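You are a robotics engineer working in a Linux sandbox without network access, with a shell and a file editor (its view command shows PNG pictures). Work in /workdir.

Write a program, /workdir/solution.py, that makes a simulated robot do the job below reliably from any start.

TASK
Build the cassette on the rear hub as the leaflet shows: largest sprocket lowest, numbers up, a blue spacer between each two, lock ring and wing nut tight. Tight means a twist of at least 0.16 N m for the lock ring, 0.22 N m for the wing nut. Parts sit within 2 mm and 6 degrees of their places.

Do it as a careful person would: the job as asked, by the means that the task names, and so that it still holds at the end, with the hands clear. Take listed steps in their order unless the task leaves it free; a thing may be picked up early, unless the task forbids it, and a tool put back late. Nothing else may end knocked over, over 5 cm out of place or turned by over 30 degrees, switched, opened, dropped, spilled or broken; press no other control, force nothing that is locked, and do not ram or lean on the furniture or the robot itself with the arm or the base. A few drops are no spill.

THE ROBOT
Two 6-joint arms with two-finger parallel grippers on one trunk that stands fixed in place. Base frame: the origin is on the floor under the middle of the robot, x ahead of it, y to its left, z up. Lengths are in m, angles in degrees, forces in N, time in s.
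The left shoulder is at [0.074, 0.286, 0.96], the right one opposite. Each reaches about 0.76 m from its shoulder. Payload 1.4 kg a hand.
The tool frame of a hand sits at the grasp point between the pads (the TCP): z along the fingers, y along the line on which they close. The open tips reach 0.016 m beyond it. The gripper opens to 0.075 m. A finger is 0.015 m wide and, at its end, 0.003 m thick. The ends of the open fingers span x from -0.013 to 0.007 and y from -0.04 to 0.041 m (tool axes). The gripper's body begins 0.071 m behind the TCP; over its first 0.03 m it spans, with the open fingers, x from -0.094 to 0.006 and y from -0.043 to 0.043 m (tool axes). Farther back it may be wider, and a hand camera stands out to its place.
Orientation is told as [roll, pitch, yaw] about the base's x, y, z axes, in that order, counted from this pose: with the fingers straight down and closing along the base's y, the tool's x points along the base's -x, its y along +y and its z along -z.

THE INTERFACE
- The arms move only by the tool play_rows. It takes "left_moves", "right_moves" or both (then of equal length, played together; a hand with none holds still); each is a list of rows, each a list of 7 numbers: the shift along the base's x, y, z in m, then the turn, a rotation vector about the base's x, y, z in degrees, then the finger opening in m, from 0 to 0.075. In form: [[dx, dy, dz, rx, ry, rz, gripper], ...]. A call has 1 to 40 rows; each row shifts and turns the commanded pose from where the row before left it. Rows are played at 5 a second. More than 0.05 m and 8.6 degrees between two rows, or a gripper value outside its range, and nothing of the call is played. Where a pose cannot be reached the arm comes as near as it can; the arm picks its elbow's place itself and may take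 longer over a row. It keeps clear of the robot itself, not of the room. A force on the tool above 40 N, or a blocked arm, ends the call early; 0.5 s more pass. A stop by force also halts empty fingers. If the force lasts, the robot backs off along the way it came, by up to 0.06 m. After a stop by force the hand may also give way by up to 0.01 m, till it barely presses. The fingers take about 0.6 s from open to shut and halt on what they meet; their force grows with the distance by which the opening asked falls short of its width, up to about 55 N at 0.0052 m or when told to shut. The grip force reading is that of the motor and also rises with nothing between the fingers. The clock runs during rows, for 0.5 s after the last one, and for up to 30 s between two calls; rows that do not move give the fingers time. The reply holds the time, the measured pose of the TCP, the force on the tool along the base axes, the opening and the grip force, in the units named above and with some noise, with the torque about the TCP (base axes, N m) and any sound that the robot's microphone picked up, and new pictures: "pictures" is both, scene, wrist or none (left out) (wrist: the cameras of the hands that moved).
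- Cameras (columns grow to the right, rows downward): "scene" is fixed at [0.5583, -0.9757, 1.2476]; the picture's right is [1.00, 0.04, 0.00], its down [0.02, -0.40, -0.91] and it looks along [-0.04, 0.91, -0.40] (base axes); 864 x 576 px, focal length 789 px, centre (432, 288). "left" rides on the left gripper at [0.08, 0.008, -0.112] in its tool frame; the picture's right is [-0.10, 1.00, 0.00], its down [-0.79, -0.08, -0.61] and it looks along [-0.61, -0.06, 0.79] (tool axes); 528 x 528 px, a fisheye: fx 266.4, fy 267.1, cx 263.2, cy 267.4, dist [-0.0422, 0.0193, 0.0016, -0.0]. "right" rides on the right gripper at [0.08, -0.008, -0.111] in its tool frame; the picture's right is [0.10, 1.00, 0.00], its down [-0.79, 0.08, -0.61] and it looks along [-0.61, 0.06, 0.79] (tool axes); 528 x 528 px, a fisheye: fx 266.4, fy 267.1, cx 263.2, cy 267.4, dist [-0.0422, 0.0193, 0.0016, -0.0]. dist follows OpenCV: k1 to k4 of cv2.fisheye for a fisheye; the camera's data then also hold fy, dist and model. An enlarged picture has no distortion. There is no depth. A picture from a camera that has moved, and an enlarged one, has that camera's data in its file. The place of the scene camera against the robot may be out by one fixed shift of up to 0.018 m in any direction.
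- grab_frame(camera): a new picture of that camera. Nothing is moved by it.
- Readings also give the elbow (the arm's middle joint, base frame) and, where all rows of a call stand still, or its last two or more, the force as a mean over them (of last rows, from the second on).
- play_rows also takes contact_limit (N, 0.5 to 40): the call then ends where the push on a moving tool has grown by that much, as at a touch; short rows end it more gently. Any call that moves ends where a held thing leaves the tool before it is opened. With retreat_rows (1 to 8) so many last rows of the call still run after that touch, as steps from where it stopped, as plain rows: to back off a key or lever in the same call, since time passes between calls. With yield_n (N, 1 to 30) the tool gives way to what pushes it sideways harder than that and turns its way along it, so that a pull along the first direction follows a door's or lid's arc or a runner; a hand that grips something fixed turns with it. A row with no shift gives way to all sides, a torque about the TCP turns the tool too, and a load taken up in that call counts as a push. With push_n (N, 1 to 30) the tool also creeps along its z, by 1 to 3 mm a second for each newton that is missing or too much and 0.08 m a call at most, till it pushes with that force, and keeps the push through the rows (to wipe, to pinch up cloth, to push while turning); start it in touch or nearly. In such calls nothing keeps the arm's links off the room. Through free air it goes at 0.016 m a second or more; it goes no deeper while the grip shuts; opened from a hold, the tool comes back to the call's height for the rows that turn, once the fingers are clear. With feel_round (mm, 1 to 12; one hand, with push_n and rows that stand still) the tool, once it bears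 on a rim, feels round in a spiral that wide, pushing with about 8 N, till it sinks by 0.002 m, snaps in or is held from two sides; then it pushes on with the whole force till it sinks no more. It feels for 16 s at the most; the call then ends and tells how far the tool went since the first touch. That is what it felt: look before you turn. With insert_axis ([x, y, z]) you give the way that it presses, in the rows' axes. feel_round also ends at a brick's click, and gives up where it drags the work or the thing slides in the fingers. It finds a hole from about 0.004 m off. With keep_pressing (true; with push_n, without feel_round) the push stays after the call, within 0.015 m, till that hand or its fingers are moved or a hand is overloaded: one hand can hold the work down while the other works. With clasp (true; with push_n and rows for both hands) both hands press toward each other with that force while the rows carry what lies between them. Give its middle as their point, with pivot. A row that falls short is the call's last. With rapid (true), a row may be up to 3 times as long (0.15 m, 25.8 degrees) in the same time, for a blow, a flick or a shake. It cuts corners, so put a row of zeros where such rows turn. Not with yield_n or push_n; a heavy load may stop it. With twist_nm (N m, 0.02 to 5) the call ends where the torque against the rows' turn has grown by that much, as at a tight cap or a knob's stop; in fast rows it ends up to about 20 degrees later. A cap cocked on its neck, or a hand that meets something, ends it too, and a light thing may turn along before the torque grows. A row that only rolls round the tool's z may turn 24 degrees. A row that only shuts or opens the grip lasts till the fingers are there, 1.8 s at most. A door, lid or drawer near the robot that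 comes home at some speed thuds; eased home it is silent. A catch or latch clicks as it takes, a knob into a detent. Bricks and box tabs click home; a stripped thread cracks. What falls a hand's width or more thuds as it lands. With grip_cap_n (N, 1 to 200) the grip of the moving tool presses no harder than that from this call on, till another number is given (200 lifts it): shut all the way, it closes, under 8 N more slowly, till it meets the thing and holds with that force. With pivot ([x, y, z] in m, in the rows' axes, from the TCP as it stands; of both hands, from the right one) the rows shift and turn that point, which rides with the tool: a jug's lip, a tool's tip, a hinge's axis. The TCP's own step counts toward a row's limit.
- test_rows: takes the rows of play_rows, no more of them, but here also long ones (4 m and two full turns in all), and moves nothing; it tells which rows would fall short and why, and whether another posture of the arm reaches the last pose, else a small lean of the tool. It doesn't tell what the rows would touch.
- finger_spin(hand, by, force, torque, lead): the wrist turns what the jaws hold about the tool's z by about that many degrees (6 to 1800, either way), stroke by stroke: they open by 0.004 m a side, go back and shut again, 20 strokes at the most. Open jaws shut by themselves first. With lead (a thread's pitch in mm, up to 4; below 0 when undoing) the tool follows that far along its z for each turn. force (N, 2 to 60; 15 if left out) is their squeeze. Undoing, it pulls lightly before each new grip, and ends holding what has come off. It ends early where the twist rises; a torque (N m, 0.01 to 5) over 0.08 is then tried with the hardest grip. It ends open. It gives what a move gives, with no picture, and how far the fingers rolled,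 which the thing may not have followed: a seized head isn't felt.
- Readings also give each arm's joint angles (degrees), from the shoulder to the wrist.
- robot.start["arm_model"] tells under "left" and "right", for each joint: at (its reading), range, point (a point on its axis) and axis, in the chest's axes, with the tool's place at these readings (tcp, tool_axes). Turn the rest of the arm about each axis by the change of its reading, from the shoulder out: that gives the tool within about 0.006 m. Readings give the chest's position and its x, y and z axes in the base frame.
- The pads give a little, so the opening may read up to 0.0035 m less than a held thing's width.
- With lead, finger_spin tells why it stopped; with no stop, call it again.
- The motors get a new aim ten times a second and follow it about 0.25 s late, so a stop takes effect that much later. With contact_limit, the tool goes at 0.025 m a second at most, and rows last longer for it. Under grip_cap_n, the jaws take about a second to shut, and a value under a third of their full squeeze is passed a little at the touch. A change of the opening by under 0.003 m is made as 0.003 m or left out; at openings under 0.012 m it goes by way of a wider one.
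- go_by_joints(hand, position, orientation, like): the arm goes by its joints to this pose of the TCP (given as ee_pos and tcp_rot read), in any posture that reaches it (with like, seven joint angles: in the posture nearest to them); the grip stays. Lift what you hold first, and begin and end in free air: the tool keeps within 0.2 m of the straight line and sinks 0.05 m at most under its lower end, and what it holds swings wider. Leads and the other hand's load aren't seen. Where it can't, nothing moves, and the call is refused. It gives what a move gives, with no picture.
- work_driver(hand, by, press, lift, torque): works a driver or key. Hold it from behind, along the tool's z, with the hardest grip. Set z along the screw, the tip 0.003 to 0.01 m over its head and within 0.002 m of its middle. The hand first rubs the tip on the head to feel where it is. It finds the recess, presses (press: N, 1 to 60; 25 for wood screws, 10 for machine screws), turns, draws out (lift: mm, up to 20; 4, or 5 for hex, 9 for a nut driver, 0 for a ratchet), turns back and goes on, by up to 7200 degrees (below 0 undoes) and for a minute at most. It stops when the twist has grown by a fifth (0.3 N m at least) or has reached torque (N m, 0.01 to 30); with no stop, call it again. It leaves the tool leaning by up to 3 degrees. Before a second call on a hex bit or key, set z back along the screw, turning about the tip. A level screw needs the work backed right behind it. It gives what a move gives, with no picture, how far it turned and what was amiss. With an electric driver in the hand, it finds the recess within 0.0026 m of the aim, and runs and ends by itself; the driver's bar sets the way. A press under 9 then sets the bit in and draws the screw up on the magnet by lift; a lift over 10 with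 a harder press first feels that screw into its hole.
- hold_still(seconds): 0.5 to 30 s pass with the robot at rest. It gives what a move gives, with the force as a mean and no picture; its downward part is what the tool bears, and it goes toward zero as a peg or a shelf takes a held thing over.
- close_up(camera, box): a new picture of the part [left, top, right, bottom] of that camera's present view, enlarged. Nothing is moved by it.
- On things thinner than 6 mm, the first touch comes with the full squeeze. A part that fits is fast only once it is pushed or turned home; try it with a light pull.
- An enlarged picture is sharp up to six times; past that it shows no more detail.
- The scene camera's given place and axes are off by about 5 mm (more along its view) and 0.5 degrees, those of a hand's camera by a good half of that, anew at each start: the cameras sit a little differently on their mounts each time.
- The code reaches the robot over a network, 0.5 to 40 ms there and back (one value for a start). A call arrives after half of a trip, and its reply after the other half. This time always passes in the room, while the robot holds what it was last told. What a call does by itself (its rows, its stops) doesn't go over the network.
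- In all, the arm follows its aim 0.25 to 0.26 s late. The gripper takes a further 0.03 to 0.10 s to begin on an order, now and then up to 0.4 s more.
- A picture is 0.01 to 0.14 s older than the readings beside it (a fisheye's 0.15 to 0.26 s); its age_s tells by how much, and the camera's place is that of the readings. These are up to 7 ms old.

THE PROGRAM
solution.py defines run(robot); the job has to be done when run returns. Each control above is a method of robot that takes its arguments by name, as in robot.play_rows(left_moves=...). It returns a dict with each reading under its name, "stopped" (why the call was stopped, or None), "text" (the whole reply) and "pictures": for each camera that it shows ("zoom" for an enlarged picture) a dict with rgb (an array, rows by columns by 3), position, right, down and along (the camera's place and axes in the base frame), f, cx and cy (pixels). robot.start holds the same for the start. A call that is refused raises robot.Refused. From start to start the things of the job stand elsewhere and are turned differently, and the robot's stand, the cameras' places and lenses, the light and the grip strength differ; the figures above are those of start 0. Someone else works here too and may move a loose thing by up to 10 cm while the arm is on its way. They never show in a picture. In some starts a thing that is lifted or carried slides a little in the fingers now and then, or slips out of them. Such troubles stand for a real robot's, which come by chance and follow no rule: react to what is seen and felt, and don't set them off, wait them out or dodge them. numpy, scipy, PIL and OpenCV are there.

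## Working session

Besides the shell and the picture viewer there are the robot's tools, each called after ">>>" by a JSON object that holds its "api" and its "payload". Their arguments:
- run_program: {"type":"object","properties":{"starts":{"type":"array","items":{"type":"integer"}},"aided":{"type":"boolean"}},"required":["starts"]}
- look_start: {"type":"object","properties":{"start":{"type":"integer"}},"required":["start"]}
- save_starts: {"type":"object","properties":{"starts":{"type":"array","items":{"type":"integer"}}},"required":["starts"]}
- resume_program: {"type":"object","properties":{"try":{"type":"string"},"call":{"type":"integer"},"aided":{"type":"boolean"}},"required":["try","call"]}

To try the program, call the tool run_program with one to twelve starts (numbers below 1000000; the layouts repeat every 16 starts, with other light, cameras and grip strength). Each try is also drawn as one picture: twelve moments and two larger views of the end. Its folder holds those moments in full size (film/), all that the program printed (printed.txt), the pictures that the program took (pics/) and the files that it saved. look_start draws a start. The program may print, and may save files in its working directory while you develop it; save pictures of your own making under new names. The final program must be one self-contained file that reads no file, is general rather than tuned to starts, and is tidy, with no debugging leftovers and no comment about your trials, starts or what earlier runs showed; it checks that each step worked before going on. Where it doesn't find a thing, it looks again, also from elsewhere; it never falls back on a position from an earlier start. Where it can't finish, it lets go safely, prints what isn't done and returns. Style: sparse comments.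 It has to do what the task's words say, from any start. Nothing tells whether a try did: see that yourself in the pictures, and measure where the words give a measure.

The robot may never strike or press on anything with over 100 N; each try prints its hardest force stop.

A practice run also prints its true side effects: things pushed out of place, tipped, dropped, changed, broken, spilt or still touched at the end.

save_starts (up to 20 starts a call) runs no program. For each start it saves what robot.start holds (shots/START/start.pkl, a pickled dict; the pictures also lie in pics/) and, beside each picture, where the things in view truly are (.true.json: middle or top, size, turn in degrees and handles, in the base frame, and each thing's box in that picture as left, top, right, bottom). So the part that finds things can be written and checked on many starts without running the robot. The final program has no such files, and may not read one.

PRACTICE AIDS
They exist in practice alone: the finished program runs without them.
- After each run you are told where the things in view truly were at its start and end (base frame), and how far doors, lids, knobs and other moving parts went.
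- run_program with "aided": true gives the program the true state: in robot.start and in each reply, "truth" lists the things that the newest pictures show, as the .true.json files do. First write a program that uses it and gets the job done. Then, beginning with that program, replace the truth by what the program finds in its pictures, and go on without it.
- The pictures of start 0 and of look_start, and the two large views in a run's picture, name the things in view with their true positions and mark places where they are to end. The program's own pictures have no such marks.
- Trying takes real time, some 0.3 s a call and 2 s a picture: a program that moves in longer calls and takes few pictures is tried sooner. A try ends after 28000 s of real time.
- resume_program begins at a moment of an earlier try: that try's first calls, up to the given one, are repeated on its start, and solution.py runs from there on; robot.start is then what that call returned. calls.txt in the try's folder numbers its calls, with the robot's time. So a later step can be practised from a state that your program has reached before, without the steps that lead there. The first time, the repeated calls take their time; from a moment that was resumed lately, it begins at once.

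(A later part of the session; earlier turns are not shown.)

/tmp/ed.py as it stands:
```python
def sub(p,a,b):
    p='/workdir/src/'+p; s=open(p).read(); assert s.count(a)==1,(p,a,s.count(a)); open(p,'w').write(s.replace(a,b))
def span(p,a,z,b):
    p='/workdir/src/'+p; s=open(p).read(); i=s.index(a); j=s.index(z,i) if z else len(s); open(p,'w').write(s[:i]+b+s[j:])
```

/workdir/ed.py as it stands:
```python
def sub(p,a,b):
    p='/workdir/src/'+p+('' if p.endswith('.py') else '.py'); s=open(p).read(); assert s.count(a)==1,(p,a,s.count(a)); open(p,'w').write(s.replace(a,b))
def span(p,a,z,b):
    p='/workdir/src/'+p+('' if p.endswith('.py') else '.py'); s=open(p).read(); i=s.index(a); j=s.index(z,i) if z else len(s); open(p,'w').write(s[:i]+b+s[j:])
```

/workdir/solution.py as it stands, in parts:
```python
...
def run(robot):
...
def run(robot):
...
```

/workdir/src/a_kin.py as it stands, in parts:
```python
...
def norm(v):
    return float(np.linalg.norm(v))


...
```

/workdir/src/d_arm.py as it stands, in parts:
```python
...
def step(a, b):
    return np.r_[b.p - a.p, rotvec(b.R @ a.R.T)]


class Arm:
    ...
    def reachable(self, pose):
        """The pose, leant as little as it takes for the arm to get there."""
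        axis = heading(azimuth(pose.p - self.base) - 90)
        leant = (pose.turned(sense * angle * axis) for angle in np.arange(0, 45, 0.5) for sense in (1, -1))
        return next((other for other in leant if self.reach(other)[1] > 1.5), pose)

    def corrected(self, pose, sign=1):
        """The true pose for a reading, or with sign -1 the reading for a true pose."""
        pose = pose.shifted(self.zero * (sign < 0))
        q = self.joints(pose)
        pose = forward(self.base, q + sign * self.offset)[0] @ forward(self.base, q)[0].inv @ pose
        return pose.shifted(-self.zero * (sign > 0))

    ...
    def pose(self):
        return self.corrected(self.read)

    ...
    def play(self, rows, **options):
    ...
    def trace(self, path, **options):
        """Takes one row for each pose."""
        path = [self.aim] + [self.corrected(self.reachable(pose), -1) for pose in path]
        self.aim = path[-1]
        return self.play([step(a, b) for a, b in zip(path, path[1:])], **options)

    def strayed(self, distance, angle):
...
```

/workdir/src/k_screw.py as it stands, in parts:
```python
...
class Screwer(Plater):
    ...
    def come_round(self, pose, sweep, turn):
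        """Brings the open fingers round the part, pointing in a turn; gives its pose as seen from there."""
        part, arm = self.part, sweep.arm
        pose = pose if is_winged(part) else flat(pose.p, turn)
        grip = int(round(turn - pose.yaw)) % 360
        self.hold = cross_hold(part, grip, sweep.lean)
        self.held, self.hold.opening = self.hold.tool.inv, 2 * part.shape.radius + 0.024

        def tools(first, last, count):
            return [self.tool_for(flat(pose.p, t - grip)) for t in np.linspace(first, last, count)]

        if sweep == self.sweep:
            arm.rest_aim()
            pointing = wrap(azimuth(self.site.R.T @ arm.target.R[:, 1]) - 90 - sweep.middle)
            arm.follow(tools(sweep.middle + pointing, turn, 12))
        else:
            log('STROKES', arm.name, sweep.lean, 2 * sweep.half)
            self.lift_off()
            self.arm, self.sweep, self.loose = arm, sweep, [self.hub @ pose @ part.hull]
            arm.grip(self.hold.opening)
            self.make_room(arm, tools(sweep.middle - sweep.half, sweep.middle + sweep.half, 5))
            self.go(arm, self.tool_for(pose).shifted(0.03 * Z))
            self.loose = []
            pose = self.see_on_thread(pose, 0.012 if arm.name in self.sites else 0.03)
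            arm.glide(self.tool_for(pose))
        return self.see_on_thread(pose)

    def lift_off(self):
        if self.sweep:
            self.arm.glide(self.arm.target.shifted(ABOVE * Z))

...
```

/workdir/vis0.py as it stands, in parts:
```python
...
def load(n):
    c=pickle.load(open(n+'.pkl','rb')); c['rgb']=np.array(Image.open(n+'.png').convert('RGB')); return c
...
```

View /tmp/m.png

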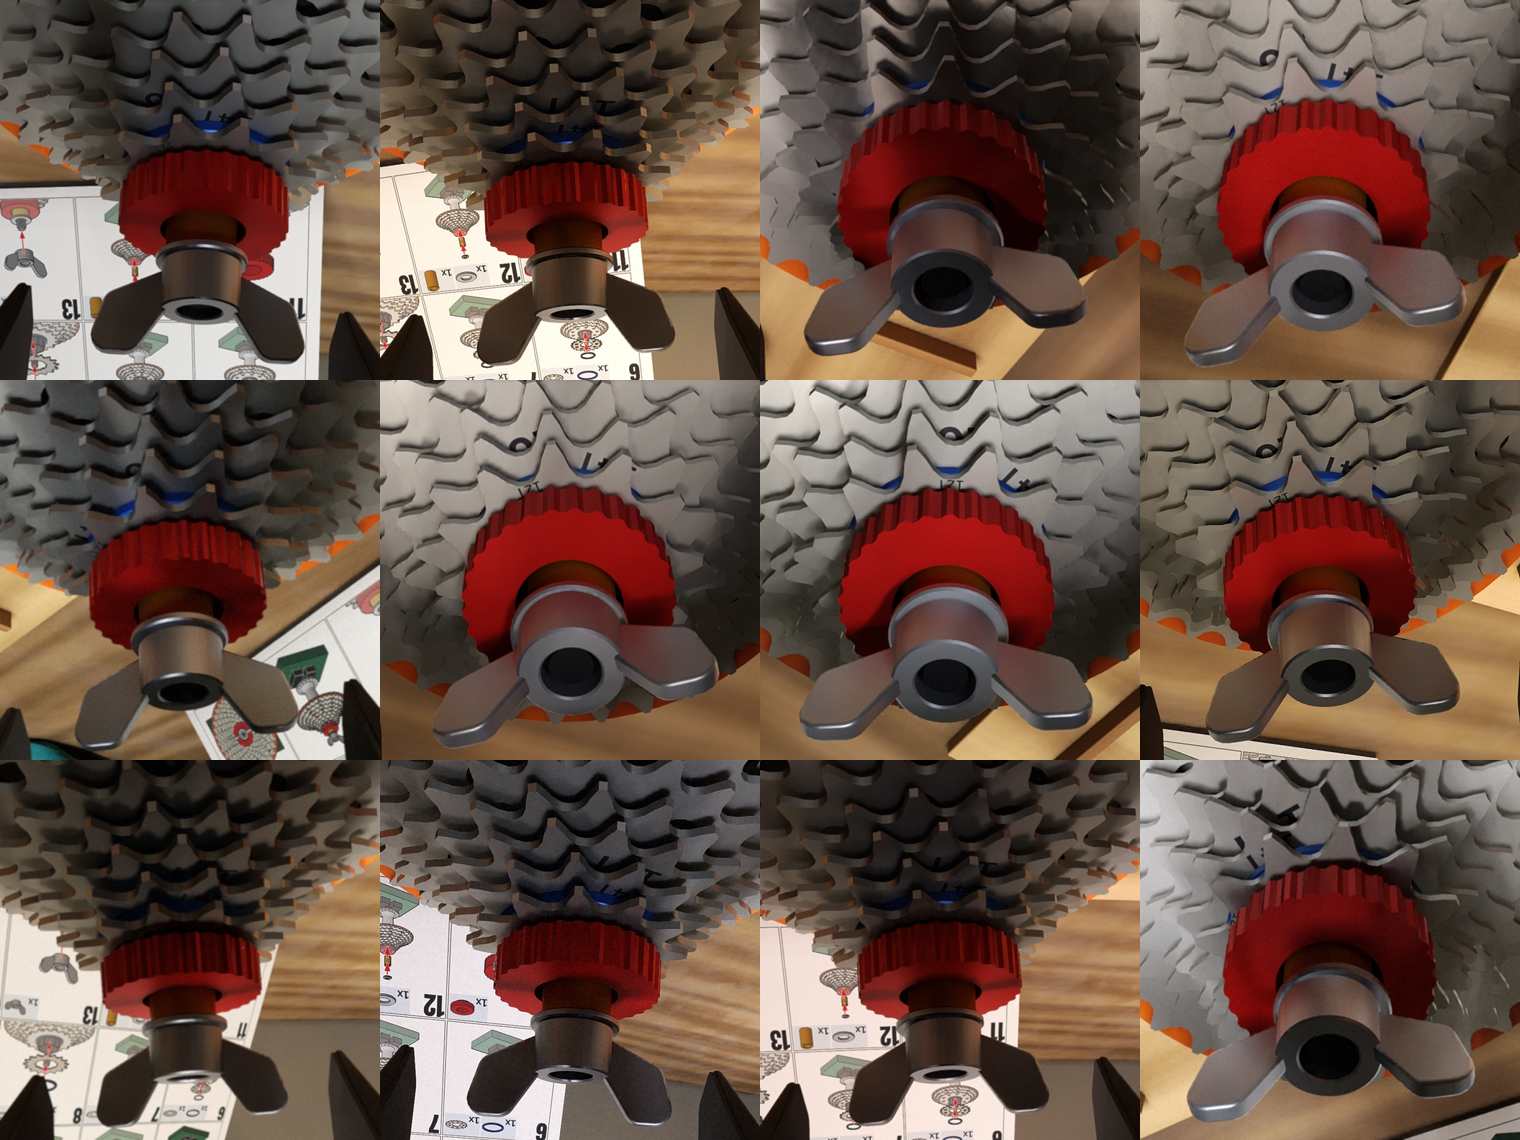

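```bash
cd /workdir; rm -rf old/src_051; cp -r src old/src_051; cat > /tmp/f.py <<'E'
exec(open('/workdir/ed.py').read())
sub('d_arm.py','''        """Takes one row for each pose."""
        path = [self.aim] + [self.corrected(self.reachable(pose), -1) for pose in path]
        self.aim = path[-1]
        return self.play([step(a, b) for a, b in zip(path, path[1:])], **options)
''','''        """Takes one row for each pose, or more where it is too far for one."""
        path = [self.aim] + [self.corrected(self.reachable(pose), -1) for pose in path]
        self.aim = path[-1]
        steps = [step(a, b) for a, b in zip(path, path[1:])]
        counts = [int(max(norm(move[:3]) / 0.045, norm(move[3:]) / 8.4)) + 1 for move in steps]
        return self.play([move / count for move, count in zip(steps, counts) for _ in range(count)], **options)
''')
sub('k_screw.py','''                self.lift_off()
                return pose
''','''                print(f"The {part.name} is tightened to {twists[-1]:.2f} N m.")
                self.lift_off()
                return pose
''')
E
python3 - < /tmp/f.py; sed -n 40,170p src/a_kin.py; cat src/g_hold.py
```

```text
def sin(a):
    return np.sin(np.radians(a))


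def cos(a):
    return np.cos(np.radians(a))


def atan(y, x):
    return np.degrees(np.arctan2(y, x))


def wrap(a, period=360.0):
    return (a + period / 2) % period - period / 2


def heading(a):
    return np.stack([cos(a), sin(a), 0.0 * np.asarray(a)], -1)


def azimuth(v):
    return atan(v[1], v[0])


def rot(v):
    return cv2.Rodrigues(np.radians(np.asarray(v, float)))[0]


def rotvec(m):
    v = np.array([m[2, 1] - m[1, 2], m[0, 2] - m[2, 0], m[1, 0] - m[0, 1]]) / 2
    angle = atan(norm(v), (np.trace(m) - 1) / 2)
    return unit(v) * angle if angle < 170 else np.degrees(cv2.Rodrigues(m)[0].ravel())


def swing(a, b):
    """The shortest turn that brings direction a to direction b."""
    c = np.cross(a, b)
    return rot(unit(c) * atan(norm(c), a @ b))


class Pose:
    def __init__(self, p=(0.0, 0.0, 0.0), R=None):
        self.p = np.array(p, float)
        self.R = np.eye(3) if R is None else np.array(R, float)

    def __matmul__(self, other):
        if isinstance(other, Pose):
            return Pose(self.p + self.R @ other.p, self.R @ other.R)
        return np.asarray(other) @ self.R.T + self.p

    @property
    def inv(self):
        return Pose(-self.R.T @ self.p, self.R.T)

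    @property
    def yaw(self):
        return azimuth(swing(self.R[:, 2], Z) @ self.R[:, 0])

    @property
    def tilt(self):
        return atan(norm(self.R[:2, 2]), self.R[2, 2])

    def shifted(self, d):
        return Pose(self.p + d, self.R)

    def turned(self, v, about=None):
        m = rot(v)
        about = self.p if about is None else about
        return Pose(about + m @ (self.p - about), m @ self.R)


def flat(p, yaw=0.0):
    return Pose(p, rot(Z * yaw))


RING = heading(np.arange(0, 360, 45))
DOWN = np.diag([-1.0, 1.0, -1.0])


def attitude(bearing, lean, roll=0.0):
    """Tool axes: fingers leaning forward from straight down, toward a bearing."""
    return rot(Z * bearing) @ rot(-Y * lean) @ DOWN @ rot(Z * roll)


# ---------------------------------------------------------------- the arm's joints

UPPER, FORE, FORE_RISE, LINK, SHOULDER_OUT = 0.264, 0.2523, 13.76, 0.074, 0.02
WRIST = np.array([-0.044, 0.0, -0.1663])
LOW = np.array([-140.0, -88, 14, -88, -80, -118])
HIGH = np.array([140.0, 118, 175, 88, 80, 118])
STIFFNESS = np.array([80.0, 80, 80, 30, 12, 12])


def forward(base, q):
    """TCP pose, and the shoulder, elbow and two wrist points."""
    out, fore, pitch = heading(q[0]), FORE_RISE + 90 - q[1] - q[2], q[1] + q[2] + q[3] - 90
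    shoulder = base + SHOULDER_OUT * out
    elbow = shoulder + UPPER * (sin(q[1]) * out + cos(q[1]) * Z)
    bend = elbow + FORE * (cos(fore) * out + sin(fore) * Z)
    wrist = bend + LINK * (cos(pitch) * out - sin(pitch) * Z)
    R = attitude(q[0], 90 - pitch) @ rot(-X * q[4]) @ rot(Z * q[5])
    return Pose(wrist - R @ WRIST, R), np.array([shoulder, elbow, bend, wrist])


def inverse(base, pose, offset=0.0):
    """Joint angles for a TCP pose, and how many degrees they have to spare if they read less by an offset."""
    w = pose @ WRIST - base
    bearing = azimuth(w)
    out, along = heading(bearing), pose.R[:, 2]
    pitch = atan(-along[2], along @ out)
    r = norm(w[:2]) - SHOULDER_OUT - LINK * cos(pitch)
    h = w[2] + LINK * sin(pitch)
    c = (r * r + h * h - UPPER ** 2 - FORE ** 2) / (2 * UPPER * FORE)
    knee = np.degrees(np.arccos(np.clip(c, -1, 1)))
    lift = atan(r, h) - atan(FORE * sin(knee), UPPER + FORE * cos(knee))
    m = attitude(bearing, 90 - pitch).T @ pose.R
    q = np.array([bearing, lift, knee + FORE_RISE, pitch - lift - knee - FORE_RISE + 90,
                  atan(m[1, 2], m[2, 2]), atan(-m[0, 1], m[0, 0])])
    return q, min((q - offset - LOW).min(), (HIGH - q + offset).min(), (knee - 20) / 2 - 200 * max(0, c - 1))


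def bent(base, pose, force, at):
    """Where to send the TCP so that, held at this pose, it exerts this force at a point."""
    q, at = inverse(base, pose)[0], pose.inv @ at
    levers = np.array([forward(base, q + d)[0] @ at - forward(base, q - d)[0] @ at for d in np.eye(6)]) / np.radians(2)
    return forward(base, q + np.degrees(levers @ force / STIFFNESS))[0]


# ---------------------------------------------------------------- ways to hold a part

TIP_WIDTH, PAD = 11.8 * MM, np.array([0.5, 0, 11.5]) * MM


class Hold:
    """tool: the tool's pose in the part's frame. width: of what lies between the pads.

    under: how far the fingers reach below the part.
    """

    def __init__(self, tool, width, force=25, clear=7 * MM, under=None):
        self.tool, self.width, self.force, self.opening = tool, width, force, min(OPEN, width + 2 * clear)
        self.under, self.by_faces = under or -(tool @ CORNER)[2], under is not None


def leaning(turn, lean, at, depth):
    """A tool pose with a level closing line, whose pads pass through a point and reach so deep under it."""
    slope = max(sin(lean) / cos(lean), 1e-3)
    back = depth * slope
    front = min(depth / slope, TIP_WIDTH / cos(lean) - back)
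    R = attitude(turn, lean)
    return Pose(at - heading(turn) * (front - back) / 2 - depth * Z - R @ CORNER, R)


def is_wide(part):
    return part.radius > OPEN / 2


def is_winged(part):
    return part.period == 180


def cross_hold(part, turn, lean, dip=0.0):
    """Across the part, from above; dip is how far the fingertips may reach below it."""
    width, R = 2 * part.radius, attitude(turn, lean)
    if part.name == "sleeve":
        return Hold(Pose(19 * MM * Z - R @ PAD, R), width)
    if is_winged(part):
        height, width = (18.5 * MM, 2 * part.shape.radius) if turn % 180 else (9 * MM, width)
        return Hold(Pose(height * Z - R @ PAD, R), width, 200)
    if part.name == "lock ring":
        return Hold(leaning(turn, lean, 6 * MM * Z, 3.5 * MM), width - 1.5 * MM)
    return Hold(leaning(turn, lean, MM * Z, MM + dip), width * (cos(10) if isinstance(part, Sprocket) else 1))


def bore_hold(part, side, lean, dip):
    """With the right-hand finger in the bore and the other one at the rim."""
    inner, outer = (16.2 * MM, part.radius * cos(10)) if isinstance(part, Sprocket) else (17.6 * MM, part.radius)
    return Hold(leaning(side - 90, lean, heading(side) * (inner + outer) / 2 + MM * Z, MM + dip), outer - inner, 25, 5 * MM)


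def face_hold(part, turn):
    """By the two faces, from the side."""
    depth = min(0.022, part.radius - 0.025)
    at = Z * part.height / 2 - heading(turn) * (part.radius - depth + CORNER[2])
    return Hold(Pose(at, attitude(turn, 90, 90)), part.height, 200, 5.5 * MM, 12 * MM)


def laid_low(part, pose, hold):
    """The hold for a sleeve that lies on its side: both fingertips down at the bench."""
    tool, axis = pose @ hold.tool, pose.R[:, 2]
    tool = tool.turned(axis * wrap(atan(-tool.R[2, 1], np.cross(axis, tool.R[:, 1])[2]), 180), pose.p)
    gap = (tool @ (np.array(TIP) * MM))[:, 2].min() - (pose @ part.hull)[:, 2].min() - 2.5 * MM
    return Hold(pose.inv @ tool @ Pose(Z * gap / max(-tool.R[2, 2], 0.5)), hold.width, hold.force, 9 * MM)


def wing_hold(side, down, lean):
    """Across the two long edges of one wing; down is the side of the wings that faces the bench."""
    along = np.array([side * sin(33), 0, cos(33)])
    x, z = -sin(lean) * along - cos(lean) * down, sin(lean) * down - cos(lean) * along
    R, beyond = np.c_[x, np.cross(z, x), z], (6 * MM - TIP_WIDTH / 2 * cos(lean)) / sin(lean)
    return Hold(Pose(np.array([side * 14.5, 0, 10.3]) * MM - R @ (CORNER - beyond * Z), R), 12.6 * MM, 40)


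def end_hold(part, side, down, lean):
    """Across the two ends of a nut's body."""
    z = rot(Z * (lean - 90)) @ down
    R = np.c_[np.cross(side * Z, z), side * Z, z]
    return Hold(Pose(part.height / 2 * Z - R @ (14.5 * MM * Z), R), part.height + MM, 25, 8 * MM)


def is_lying(part, pose):
    return isinstance(part, Tall) and pose.tilt > 60


def holds_for_shifting(part, pose, lean, dip):
    """Also those in which the part cannot go on the hub."""
    holds = holds_from_above(part, pose, lean, dip)
    if is_lying(part, pose) and part.period:
        return holds + [end_hold(part, side, -np.sign(pose.R[2, 1]) * Y, 90 + way * (lean - 64))
                        for side in (1, -1) for way in (1, -1)]
    return holds + (holds_from_above(part, pose, -lean, dip) if isinstance(part, Tall) else [])


def holds_from_above(part, pose, lean, dip):
    if is_lying(part, pose) and part.period:
        raised = [side for side in (1, -1) if side * pose.R[2, 0] > -0.12 and lean > 70]
        return [wing_hold(side, -np.sign(pose.R[2, 1]) * Y, lean) for side in raised]
    if is_lying(part, pose):
        return [laid_low(part, pose, cross_hold(part, turn, lean)) for turn in (90, 270)]
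    if not isinstance(part, Sprocket):
        turns = (90, 270) if is_winged(part) else range(0, 360, 10)
        return [bore_hold(part, turn, lean, dip) if is_wide(part) else cross_hold(part, turn, lean, dip) for turn in turns]
    sides = [side for side in range(0, 360, 20) if not part.railed or abs(abs(wrap(side, 180)) - 43) > 10]
    if is_wide(part):
        return [bore_hold(part, side, lean, dip) for side in sides if side % SPLINE == 0]
    return [cross_hold(part, side - 90, lean, dip) for side in sides]


def strain(arm, pose):
    q, spare = arm.reach(pose)
    return max(0, 18 - spare) * 2 + 0.15 * abs(q[4]) + 0.04 * abs(q[5]) if spare > 5 else np.inf


def easiest(arm, room, choices, dislike=lambda poses: 0):
    """Of (poses, opening, label), the clear one that strains the arm least: (strain, label)."""
    rated = [(max(strain(arm, pose) for pose in choice[0]) + dislike(choice[0]), choice) for choice in choices]
    for cost, (poses, opening, label) in sorted(rated, key=lambda r: r[0]):
        if cost < np.inf and all(room.fits(arm, pose, opening)[1] > 2 * MM for pose in poses):
            return cost, label
    return np.inf, None
```

```bash
cd /workdir; cat src/b_vision.py; timeout 400 python3 - 0 6 7 < dry.py
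```

```text
# ---------------------------------------------------------------- pictures

class View:
    """A picture and the pose of its camera."""

    def __init__(self, picture, pose):
        self.rgb, self.pose = picture["rgb"], pose
        self.smooth = cv2.GaussianBlur(self.rgb.astype(np.float32), (0, 0), 0.8)
        self.focal = np.array([picture["f"], picture.get("fy", picture["f"])])
        self.centre = np.array([picture["cx"], picture["cy"]])
        self.dist = picture["dist"] if picture.get("model") == "fisheye" else None

    def project(self, points):
        d = self.pose.inv @ points
        if self.dist is None:
            scale = 1 / np.maximum(d[..., 2], MM)
        else:
            r = np.hypot(d[..., 0], d[..., 1]) + 1e-12
            t = np.arctan2(r, d[..., 2])
            scale = t * np.polyval([*self.dist[::-1], 1], t * t) / r
        return d[..., :2] * scale[..., None] * self.focal + self.centre

    def shows(self, px, margin=2):
        size = np.array(self.rgb.shape[1::-1])
        return ((px > margin) & (px < size - 1 - margin)).all(-1)

    def pixel_size(self, point):
        across = self.pose.R[:, 0] if self.dist is None else unit(np.cross(point - self.pose.p, self.pose.R[:, 1]))
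        return MM / norm(self.project(point + MM * across) - self.project(point))

    def grain(self, shrink):
        """Edge direction as a doubled angle, of length near 1 where there is a clear edge."""
        image = cv2.resize(np.sqrt(self.rgb.astype(np.float32)) * 16, None, fx=shrink, fy=shrink,
                           interpolation=cv2.INTER_AREA)
        gx, gy = (cv2.Sobel(image, -1, k, 1 - k) / 8 for k in (1, 0))
        field = np.dstack([(gx * gx - gy * gy).sum(2), (2 * gx * gy).sum(2)])
        return cv2.GaussianBlur(field / ((gx * gx + gy * gy).sum(2, keepdims=True) + 60), (0, 0), 0.8)


def overhead(view, centre, half, pixel=0.7 * MM):
    """The view as a camera in the same place would give it, looking straight down."""
    offsets = np.arange(-half, half, pixel)
    px = view.project(centre + offsets[None, :, None] * X - offsets[:, None, None] * Y)
    foot = (view.pose.p - centre) / pixel
    return View({"rgb": sample(view.rgb, px), "f": foot[2], "cx": half / pixel + foot[0], "cy": half / pixel - foot[1]},
                Pose(view.pose.p, np.diag([1.0, -1.0, -1.0])))


def camera_pose(picture):
    axes = np.array([picture["right"], picture["down"], picture["along"]], float).T
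    u, _, vt = np.linalg.svd(axes)
    return Pose(picture["position"], u @ vt)


def sample(image, px):
    px = px.astype(np.float32)
    return cv2.remap(image, px[..., 0], px[..., 1], cv2.INTER_LINEAR, borderMode=cv2.BORDER_REPLICATE)


# ---------------------------------------------------------------- shapes

ANGLES = np.arange(0, 360, 0.25)


class Outline:
    """A closed curve, given by its radius (mm) at each of ANGLES."""

    def __init__(self, radius, step=1.0):
        self.radius = (radius + 0 * ANGLES) * MM
        curve = heading(ANGLES) * self.radius[:, None]
        curve = np.vstack([curve, curve[:1]])
        run = np.r_[0, np.linalg.norm(np.diff(curve, axis=0), axis=1).cumsum()]
        at = np.linspace(0, run[-1], int(run[-1] / (step * MM)), endpoint=False)
        before, self.points, after = (
            np.stack([np.interp(at + d, run, c, period=run[-1]) for c in curve.T], -1)
            for d in (-0.4 * MM, 0, 0.4 * MM))
        self.out = unit(np.cross(after - before, Z))
        smooth = np.linalg.norm(after - before, axis=1) > 0.75 * MM
        self.points, self.out = self.points[smooth], self.out[smooth]

    def beyond(self, points):
        """How far the points lie outside, radially."""
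        k = np.rint(atan(points[..., 1], points[..., 0]) * 4).astype(int) % len(ANGLES)
        return np.hypot(points[..., 0], points[..., 1]) - self.radius[k]


class Prism:
    """A body round the z axis between two heights (mm), perhaps with a bore, holes and bevelled edges."""

    def __init__(self, low, high, rim, bore=None, holes=(), step=1.0, levels=(0, 1), bevel=0.0):
        self.low, self.high, self.levels, self.bevel = low * MM, high * MM, levels, bevel * MM
        self.rim = Outline(rim, step)
        self.bore = None if bore is None else Outline(bore, min(step, 0.7))
        self.radius = self.rim.radius.max()
        self.holes = [(np.array(at) * MM, Outline(r, step)) for at, r in holes]

    def hides(self, points, eye):
        ray = eye - points
        rise = np.where(abs(ray[:, 2]) < 1e-9, 1e-9, ray[:, 2])
        skin = 0.1 * MM + self.bevel
        t = np.sort([(self.low + skin - points[:, 2]) / rise, (self.high - skin - points[:, 2]) / rise], 0)
        run = (ray[:, :2] ** 2).sum(1) + 1e-12
        middle, half = -(points[:, :2] * ray[:, :2]).sum(1) / run, self.radius / np.sqrt(run)
        first = np.maximum.reduce([t[0], middle - half, 0 * run])
        last = np.minimum.reduce([t[1], middle + half, 1 + 0 * run])
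        way = points + np.linspace(first, last, 13)[..., None] * ray
        solid = self.rim.beyond(way) < -0.1 * MM
        if self.bore is not None:
            solid &= self.bore.beyond(way) > 0.1 * MM
        return solid.any(0) & (first < last)

    def edges(self, eye):
        """Edge points, their directions, and the way out of the body where it ends there."""
        curves = [(self.rim.points, self.rim.out)] + [(at + h.points, -h.out) for at, h in self.holes]
        if self.bore is not None:
            curves.append((self.bore.points, -self.bore.out))
        points, out = (np.vstack(c) for c in zip(*curves))
        along, facing = np.cross(Z, out), ((eye - points) * out).sum(1) > 0
        found = [np.zeros((0, 9))]
        for level in self.levels:
            z, up = (self.low, self.high)[level], 2 * level - 1
            face = (eye[2] - z) * up > 0
            keep = facing | face
            way = np.where((facing != face)[:, None], unit(out + up * Z), 0)
            on_wall = (facing != face) & ((((eye - points - z * Z) * way).sum(1) > 0) == face)
            inset = np.where(on_wall[:, None], up * Z, out) * self.bevel
            found.append(np.hstack([points + z * Z - inset, along, way])[keep])
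        if self.high - self.low > 4 * MM:
            rim = heading(ANGLES) * self.rim.radius[:, None]
            side = wrap(atan(eye[1] - rim[:, 1], eye[0] - rim[:, 0]) - azimuth(eye))
            heights = np.arange(self.low + MM, self.high - 0.9 * MM, 0.7 * MM)[:, None]
            for k in (side.argmin(), side.argmax()):
                found.append(np.r_[rim[k], Z, unit(rim[k])] + heights * np.r_[Z, np.zeros(6)])
        return np.vstack(found)


class Block:
    """A convex body with these corners (mm); only its outline is looked for."""

    def __init__(self, corners, step=0.5):
        hull = ConvexHull(np.array(list(corners)) * MM)
        self.planes, rows, faces = hull.equations, [], []
        for face, neighbours in enumerate(hull.neighbors):
            for k, other in enumerate(neighbours):
                a, b = hull.points[np.delete(hull.simplices[face], k)]
                pair = self.planes[[face, other], :3]
                if other > face and pair[0] @ pair[1] < 0.9999:
                    for t in np.arange(0.4 * MM, norm(b - a) - 0.3 * MM, step * MM):
                        rows.append(np.r_[a + t * unit(b - a), unit(b - a), unit(pair.sum(0))])
                        faces.append((face, other))
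        self.rows, self.faces = np.array(rows), np.array(faces)
        self.radius = np.hypot(*hull.points[:, :2].T).max()
        self.points = np.vstack([hull.points, self.rows[::round(12 / step), :3]])

    def hides(self, points, eye):
        here = points @ self.planes[:, :3].T + self.planes[:, 3] + 0.1 * MM
        rate = (eye - points) @ self.planes[:, :3].T + 1e-12
        t = -here / rate
        return np.where(rate < 0, t, 0).max(1).clip(0) < np.where(rate > 0, t, 1).min(1).clip(None, 1)

    def edges(self, eye):
        front = (self.planes @ np.r_[eye, 1] > 0)[self.faces]
        return self.rows[front[:, 0] != front[:, 1]]


class Placed:
    """A body at a pose within a shape."""

    def __init__(self, body, pose):
        self.body, self.pose, self.back, self.radius = body, pose, pose.inv, body.radius

    def hides(self, points, eye):
        return self.body.hides(self.back @ points, self.back @ eye)

    def edges(self, eye):
        e = self.body.edges(self.back @ eye)
        return np.hstack([self.pose @ e[:, :3], e[:, 3:6] @ self.pose.R.T, e[:, 6:] @ self.pose.R.T])


class Shape:
    """Bodies that belong together; the hidden ones only block the view."""

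    def __init__(self, bodies, hidden=()):
        self.bodies, self.solids = bodies, [*bodies, *hidden]
        self.radius = max(body.radius for body in bodies)

    def hides(self, points, eye):
        hidden = np.zeros(len(points), bool)
        for body in self.solids:
            hidden[~hidden] = body.hides(points[~hidden], eye)
        return hidden

    def edges(self, view, pose, others=()):
        """What the view should show: points in the shape's frame, pixels, normals, which are outline."""
        eye = pose.inv @ view.pose.p
        e = np.vstack([body.edges(eye) for body in self.bodies])
        e = e[view.shows(view.project(pose @ e[:, :3]))]
        e = e[~self.hides(e[:, :3], eye)]
        for shape, at in others:
            e = e[~shape.hides(at.inv @ pose @ e[:, :3], at.inv @ view.pose.p)]
        px = view.project(pose @ e[:, :3])
        along, out = (view.project(pose @ (e[:, :3] + 0.1 * MM * e[:, k:k + 3])) - px for k in (3, 6))
        normal = unit(along[:, ::-1] * [1, -1])
        side = (normal * out).sum(1)
        return e[:, :3], px, normal * np.where(side < 0, -1, 1)[:, None], abs(side) > 1e-9


# ---------------------------------------------------------------- fitting shapes to pictures

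def correlate(field, px, normal):
    """How well the edges match the field, for each shift."""
    low = np.floor(px.min(0)).astype(int)
    at = np.rint(px - low).astype(int)
    template = np.zeros((*(at.max(0) + 1)[::-1], 2), np.float32)
    doubled = np.stack([normal[:, 0] ** 2 - normal[:, 1] ** 2, 2 * normal[:, 0] * normal[:, 1]], -1)
    np.add.at(template, (at[:, 1], at[:, 0]), doubled / len(px))
    return cv2.matchTemplate(field, template, cv2.TM_CCORR)


def summits(score, count, apart):
    """The highest points of a map, as (value, pixel)."""
    score = score.copy()
    for _ in range(count):
        _, best, _, at = cv2.minMaxLoc(score)
        cv2.circle(score, at, int(apart), -1, -1)
        yield best, np.array(at)


def search(view, shape, guesses, radius, others=(), count=1):
    """Slides each guess across the view; gives (match, pose) where they match best, the best first."""
    size = view.pixel_size(guesses[0].p)
    shrink = min(1.0, size / (0.45 * MM))
    reach, field = int(radius / size * shrink) + 2, view.grain(shrink)
    field = np.pad(field, ((reach + 2, reach + 2),) * 2 + ((0, 0),))
    found = []
    for guess in guesses:
        _, px, normal, _ = shape.edges(view, guess, others)
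        if len(px) < 20:
            continue
        px = (px + 0.5) * shrink - 0.5
        low, high = np.floor(px.min(0)).astype(int) + 2, np.rint(px.max(0)).astype(int) + 2 * reach + 3
        score = correlate(field[low[1]:high[1], low[0]:high[0]], px, normal)
        across = view.pose.R.T[:2] * MM
        gain = view.project(guess.p + across) - view.project(guess.p)
        for best, at in summits(score, count, shape.radius / size * shrink):
            found.append((best, guess.shifted(np.linalg.solve(gain.T, (at - reach) / shrink) @ across)))
    return sorted(found, key=lambda f: -f[0])


def edge_peaks(image, px, normal, span):
    """Along each normal: the offsets of the edges met, and their strength."""
    steps = np.arange(-span - 1, span + 1.1, 0.5)
    line = px[:, None] + steps[:, None] * normal[:, None]
    along = normal[:, None, ::-1] * [1, -1]
    across = sample(image, line + 0.5 * normal[:, None]) - sample(image, line - 0.5 * normal[:, None])
    slant = sample(image, line + 0.5 * along) - sample(image, line - 0.5 * along)
    s = np.linalg.norm(across, axis=2)
    before, here, after = s[:, :-2], s[:, 1:-1], s[:, 2:]
    peak = (here > before) & (here >= after) & (np.linalg.norm(slant, axis=2)[:, 1:-1] < 0.5 * here)
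    offset = steps[1:-1] + 0.25 * (before - after) / np.minimum(before + after - 2 * here, -1e-6)
    return np.where(peak, offset, 0), np.where(peak, here ** 2 / (here ** 2 + 40), 0)


def agreement(view, shape, pose, others=()):
    """How well the shape's edges meet those in the view, as it stands."""
    _, px, normal, _ = shape.edges(view, pose, others)
    if not len(px):
        return 0.0
    offset, strength = edge_peaks(view.smooth, px, normal, 3)
    return (strength / (1 + (offset / 1.2) ** 2)).max(1).mean()


class Fit:
    """The pose at which a shape's edges meet those in the views.

    loose: how far the guess may be out, in m along and in degrees about its own axes.
    score: the share of the edges that were found. doubt: the covariance of the position.
    """

    def __init__(self, views, shape, guess, loose, others=(), spans=(8, 5, 3, 2, 2), start=None):
        self.pose, self.score, self.doubt = start or guess, 0.0, np.eye(3)
        self.guess, self.prior, self.swell = guess, np.diag(1 / np.r_[loose, 0.5] ** 2), 0.0
        for span in spans:
            edges = [shape.edges(view, self.pose, others) for view in views]
            if min(len(e[0]) for e in edges) < 12:
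                self.score = 0.0
                return
            peaks = [edge_peaks(view.smooth, e[1], e[2], span) for view, e in zip(views, edges)]
            offset, strength = (np.vstack(p) for p in zip(*peaks))
            outline = np.hstack([e[3] for e in edges])
            for width in (0.6 * span, 0.45 * span, 0.35 * span):
                self.step(views, edges, offset, strength, outline, width)

    def step(self, views, edges, offset, strength, outline, width):
        def shown(pose):
            return np.hstack([((v.project(pose @ p) - px) * n).sum(1) for v, (p, px, n, _) in zip(views, edges)])

        def moved(x):
            return self.pose @ Pose(x[:3], rot(x[3:6]))

        now, nudge = shown(self.pose), np.r_[[0.01 * MM] * 3, [0.02] * 3]
        slope = np.stack([(shown(moved(d)) - now) / d.sum() for d in np.diag(nudge)] + [outline], -1)
        miss = offset - (now + self.swell * outline)[:, None]
        weight = strength / (1 + (miss / width) ** 2) ** 2
        rows, best = np.arange(len(now)), weight.argmax(1)
        miss, weight = miss[rows, best], weight[rows, best] * np.where(outline, 1.0, 0.4)
        close = (abs(miss) < 1.0) * np.minimum(1, 3 * strength[rows, best])
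        self.score = float(np.average(close, weights=np.where(outline, 1.0, 0.4))) * min(1.0, len(now) / 80)
        off = self.guess.inv @ self.pose
        weighted = slope.T * weight / (2 * width ** 2)
        info = weighted @ slope + self.prior
        x = np.linalg.solve(info, weighted @ miss - self.prior @ np.r_[off.p, rotvec(off.R), self.swell])
        self.doubt = self.pose.R @ np.linalg.inv(info)[:3, :3] @ self.pose.R.T
        self.pose, self.swell = moved(x), self.swell + x[6]


def locate(views, shape, guesses, radius, slack=(1, 1, 1), others=(), tries=3, rise=None):
    """The best fit within a radius of any of the guesses, turned from it by about the slack, raised by about the rise."""
    ray = guesses[0].p - views[0].pose.p
    pace = max(np.clip(1.2 * MM * norm(ray) / shape.radius, 3 * MM, 10 * MM), len(guesses) * radius / 60)
    depths = np.arange(-int(radius / pace), int(radius / pace) + 1) * pace
    starts = search(views[0], shape, [g.shifted(unit(ray) * d) for d in depths for g in guesses], radius, others)
    starts = [start for _, start in starts]

    def fit_from(start, **options):
        guess = min(guesses, key=lambda g: norm(g.R - start.R))
        return Fit(views, shape, guess, [radius, radius, rise or radius, *slack], others, start=start, **options)

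    fits = [fit_from(start) for start in starts[:tries]]
    for start in guesses[:1] + starts[:2 + len(guesses) // 20]:
        if not any(fit.score > 0.7 for fit in fits):
            fits.append(fit_from(start, spans=(20, 14, 10, 7, 5, 3, 2, 2)))
    return max(fits, key=lambda fit: fit.score)
The lock ring is tightened to 0.50 N m.
The wing nut is tightened to 0.50 N m.
0 20 t 1399 calls 975  {} ['STROKES left 45 100', 'TROUBLE the lock ring does not go on']
The lock ring is tightened to 0.50 N m.
The wing nut is tightened to 0.50 N m.
6 20 t 1343 calls 999  {} ['STROKES left 25 60', 'STROKES left 35 100', 'STROKES left 45 130', 'TROUBLE the lock ring does not go on']
The lock ring is tightened to 0.50 N m.
The wing nut is tightened to 0.50 N m.
7 20 t 1234 calls 862  {} ['STROKES left 10 190', 'TROUBLE the lock ring does not go on']
```

```bash
cd /workdir; cat mk.sh; cat devhead.py 2>/dev/null | head -90 || ls; ./final.sh go; cat > /tmp/f.py <<'E'
import pickle, importlib.util, traceback, numpy as np
sp=importlib.util.spec_from_file_location('sol','/workdir/solution.py'); m=importlib.util.module_from_spec(sp); sp.loader.exec_module(m)
class R:
    class Refused(Exception): pass
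    start=pickle.load(open('/workdir/shots/3/start.pkl','rb'))
    n=0
    def play_rows(s,**k):
        s.n+=1; return s.start
    def close_up(s,**k): raise RuntimeError('first picture after %d calls'%s.n)
m.run(R())
E
timeout 100 python3 - < /tmp/f.py; python3 -m pyflakes solution.py 2>&1 | head; grep -nE '#' solution.py | grep -v -- '-----'
```

```text
#!/bin/sh
# mk.sh exp.py [checkpoint files] : build an experiment solution
cd /workdir; cat src/[a-x]_*.py devhead.py "$1" > solution.py; shift
for f in "$@"; do echo "CK.append('$(base64 -w0 $f)')" >> solution.py; done
python3 -c "import ast;ast.parse(open('solution.py').read())"


# ---- dev helpers
import pickle, io, sys, base64, zlib, time, traceback
np.set_printoptions(precision=2, suppress=True, linewidth=200)
T0 = time.time(); LIMIT = 12600; _known = {}; _first = {}
_log = open('log.txt', 'w'); _pics = {}; _keepalive = []
class Counting:
    def __init__(self, robot): self.__dict__.update(r=robot, n=0, k=0, clock=0, start=robot.start, Refused=robot.Refused, last=None)
    def __getattr__(self, name):
        f = getattr(self.r, name)
        def call(**k):
            if time.time() - T0 > LIMIT and not _keepalive: _keepalive.append(1); raise RuntimeError('out of real time')
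            self.n += 1; r = f(**k); self.clock = r.get('clock', self.clock); self.last = r
            for p in (r.get('pictures') or {}).values(): self.k += 1; _pics[id(p['rgb'])] = (self.k, p['rgb'])
            for old in list(_pics)[:-30]: del _pics[old]
            for t in r.get('truth') or []:
                c = np.array(t['centre']); known = _known.setdefault(t['name'], [])
                if (c[2] < .785 or 'hub' in t['name']) and not any(norm(c - k) < .005 for k in known):
                    if self.clock > 50 and not any(abs(c[2] - .763) < .003 and _first.get(t['name'], 0) < (7 if t['name'] == 'spacer' else 1) for _ in [0]): log('TRUTH', t['name'], c * 1000, t.get('yaw'))
                    known.append(c); _first[t['name']] = _first.get(t['name'], 0) + 1
            if r.get('stopped'): log('   STOPPED', name, r['stopped'])
            if 'ound' in r.get('text', '') and 'sound' in r.get('text', '').lower(): log('   SOUND', [l for l in r['text'].split('\n') if 'sound' in l.lower()])
            return r
        return call
ROBOT = None
def log(*a): print('[p%d %.1fs]' % (ROBOT.k, ROBOT.clock) if ROBOT else '', *a, file=_log, flush=True)
def brief(p): return '%s yaw %.1f tilt %s' % (p.p * 1000, p.yaw, rotvec(swing(Z, p.R[:, 2]))[:2])
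class Pk(pickle.Pickler):
    def persistent_id(self, o):
        if isinstance(o, type) and globals().get(o.__name__) is o: return ('cls', o.__name__)
        if isinstance(o, Counting): return ('robot', 0)
        if isinstance(o, np.ndarray) and o.ndim == 3 and o.dtype == np.uint8: return ('pic', _pics.get(id(o), (0,))[0])
_recf = open('rec.pkl', 'wb'); _rec = Pk(_recf)
def record(tag, **k):
    d = dict(tag=tag, n=ROBOT.n, **k); _rec.dump(d); _recf.flush()
_locate = locate
def locate(views, shape, guess, *a, **k):
    f = _locate(views, shape, guess, *a, **k)
    fr = sys._getframe(1); record('locate', where=fr.f_code.co_name + '<' + fr.f_back.f_code.co_name, views=[slim(v) for v in views], shape=shape, guess=guess, a=a, k=k, pose=f.pose, score=f.score)
    return f
def slim(v):
    d = dict(v.__dict__); d['rgb'] = _pics.get(id(v.rgb), (0,))[0]; d.pop('smooth'); return d
def dev_start(robot):
    global ROBOT
    ROBOT = Counting(robot); return ROBOT
def true_pose(robot, name):
    t = [t for t in robot.start['truth'] if name in t['name']][0]
    return flat([*t['centre'][:2], t['foot_top_z'][0]], t['yaw'])
def state(b):
    for p in b.parts: log('   ', p.name, brief(p.pose) if p.pose is not None else None)
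    log('    hub', brief(b.hub) if b.hub is not None else None, [a.offset[3:] for a in b.arms.values()])
def dump_state(b, name='state.pkl'):
    d = dict(parts=[None if p.pose is None else (p.pose.p, p.pose.R) for p in b.parts], hub=None if b.hub is None else (b.hub.p, b.hub.R), built=len(b.built),
             arms={n: dict(base=a.base, offset=a.offset, tilt_info=a.tilt_info, tilt_sum=a.tilt_sum, mount=(a.mount.p, a.mount.R), given=(a.given_mount.p, a.given_mount.R), mount_score=a.mount_score,
                           lens={k: v for k, v in a.lens.items() if k != 'rgb'}, read=(a.read.p, a.read.R), aim=(a.aim.p, a.aim.R), opening=a.opening, width=a.width) for n, a in b.arms.items()}, n=ROBOT.n)
    pickle.dump(d, open(name, 'wb'))
DEV_EYE = False
class Ck(pickle.Pickler):
    def persistent_id(self, o):
        if isinstance(o, type) and globals().get(o.__name__) is o: return ('cls', o.__name__)
        if isinstance(o, Counting): return ('robot', 0)
        if isinstance(o, Part): return ('part', self.parts.index(o))
        if isinstance(o, np.ndarray) and o.ndim == 3 and o.dtype == np.uint8: return ('zeros', o.shape)
def checkpoint(b, tag):
    f = io.BytesIO(); p = Ck(f); p.parts = b.parts
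    p.dump((b.__dict__, [(q.pose, (q.disturbed, q.place)) for q in b.parts], ROBOT.n))
    open('ck_%d_%s.pkl' % (ROBOT.n, tag.replace(' ', '')), 'wb').write(f.getvalue()); log('CK', ROBOT.n, tag)
def restore(cls, data=None):
    best = None
    for k, c in enumerate([data] if data else [base64.b64decode(c) for c in CK]):
        parts = all_parts()
        class U(pickle.Unpickler):
            def persistent_load(self, k): return {'cls': lambda: globals()[k[1]], 'robot': lambda: ROBOT, 'part': lambda: parts[k[1]], 'zeros': lambda: np.zeros(k[1], np.uint8)}[k[0]]()
        d, ps, n = U(io.BytesIO(c)).load()
        e = sum(norm(a.read.p - ROBOT.start[h + '_ee_pos']) for h, a in d['arms'].items())
        if best is None or e < best[0]: best = e, d, ps, n, parts
    e, d, ps, n, parts = best
    b = cls(RealStart(d)); b.__dict__.update(d)
    for q, (pose, (q.disturbed, q.place)) in zip(parts, ps): q.pose = pose
    ROBOT.n = n; ROBOT.k = int('zoom' in (ROBOT.start.get('pictures') or {})); ROBOT.clock = ROBOT.start.get('clock', 0)
    return b
class RealStart:
    def __init__(self, d):
        self.start = dict(ROBOT.start, pictures={h: a.lens for h, a in d['arms'].items()})
        self.start.setdefault('chest position', np.zeros(3)); self.start.setdefault('chest axes', np.eye(3))
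        for h in HANDS:
            for k, v in (('_tcp_rot', [0, 0, 0]), ('_ee_pos', [.3, 0, 1]), ('_width', .07), ('_wrist_force', [0] * 3), ('_wrist_torque', [0] * 3)): self.start.setdefault(h + k, v)
CK = []
def layout(robot):
lines 2183 longest 130 leftovers []
never used []
Stopped: first picture after 5 calls. Not done: spoke guard, 32-tooth sprocket, spacer, 28-tooth sprocket, spacer, 24-tooth sprocket, spacer, 21-tooth sprocket, spacer, 18-tooth sprocket, spacer, 16-tooth sprocket, spacer, 14-tooth sprocket, spacer, 12-tooth sprocket, lock ring, sleeve, washer, wing nut
python3.13: No module named pyflakes
873:            if k >= patience and norm(miss[:3]) > max(3.5 * MM, 0.75 * far):  # something holds it back
890:        self.trace([self.target.shifted(1.5 * MM * Z)])  # or it creeps on
1497:        if not part.disturbed:  # its board may have been moved
1684:            if is_on(found) and lowest > part.mouth - 10 * MM and not self.hold.by_faces:  # a hop would lift it off again
1997:            if arm.stopped or is_winged(self.part) and arm.width < width - MM:  # the pads slide off the wings
2021:            if is_winged(part) and abs(wrap(pose.yaw - expected.yaw)) > 10:  # it has stayed behind the fingers
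```

```bash
cd /workdir; python3 - <<'E'
import symtable,builtins,ast
s=open('solution.py').read(); t=symtable.symtable(s,'s','exec')
top={x.get_name() for x in t.get_symbols() if x.is_assigned() or x.is_imported() or x.is_namespace()}
def walk(t):
    for x in t.get_symbols():
        if x.is_global() and x.is_referenced() and x.get_name() not in top and not hasattr(builtins,x.get_name()): print('undefined',x.get_name(),t.get_name())
    for c in t.get_children(): walk(c)
walk(t)
d=symtable.symtable(open('devhead.py').read(),'d','exec')
print('overridden by dev', top & {x.get_name() for x in d.get_symbols() if x.is_assigned() or x.is_imported()})
E
df -h /workdir | tail -1; cmp final.py solution.py && echo same
```

```text
overridden by dev {'locate'}
/dev/vda        252G  8.5G   73G  11% /
same
```

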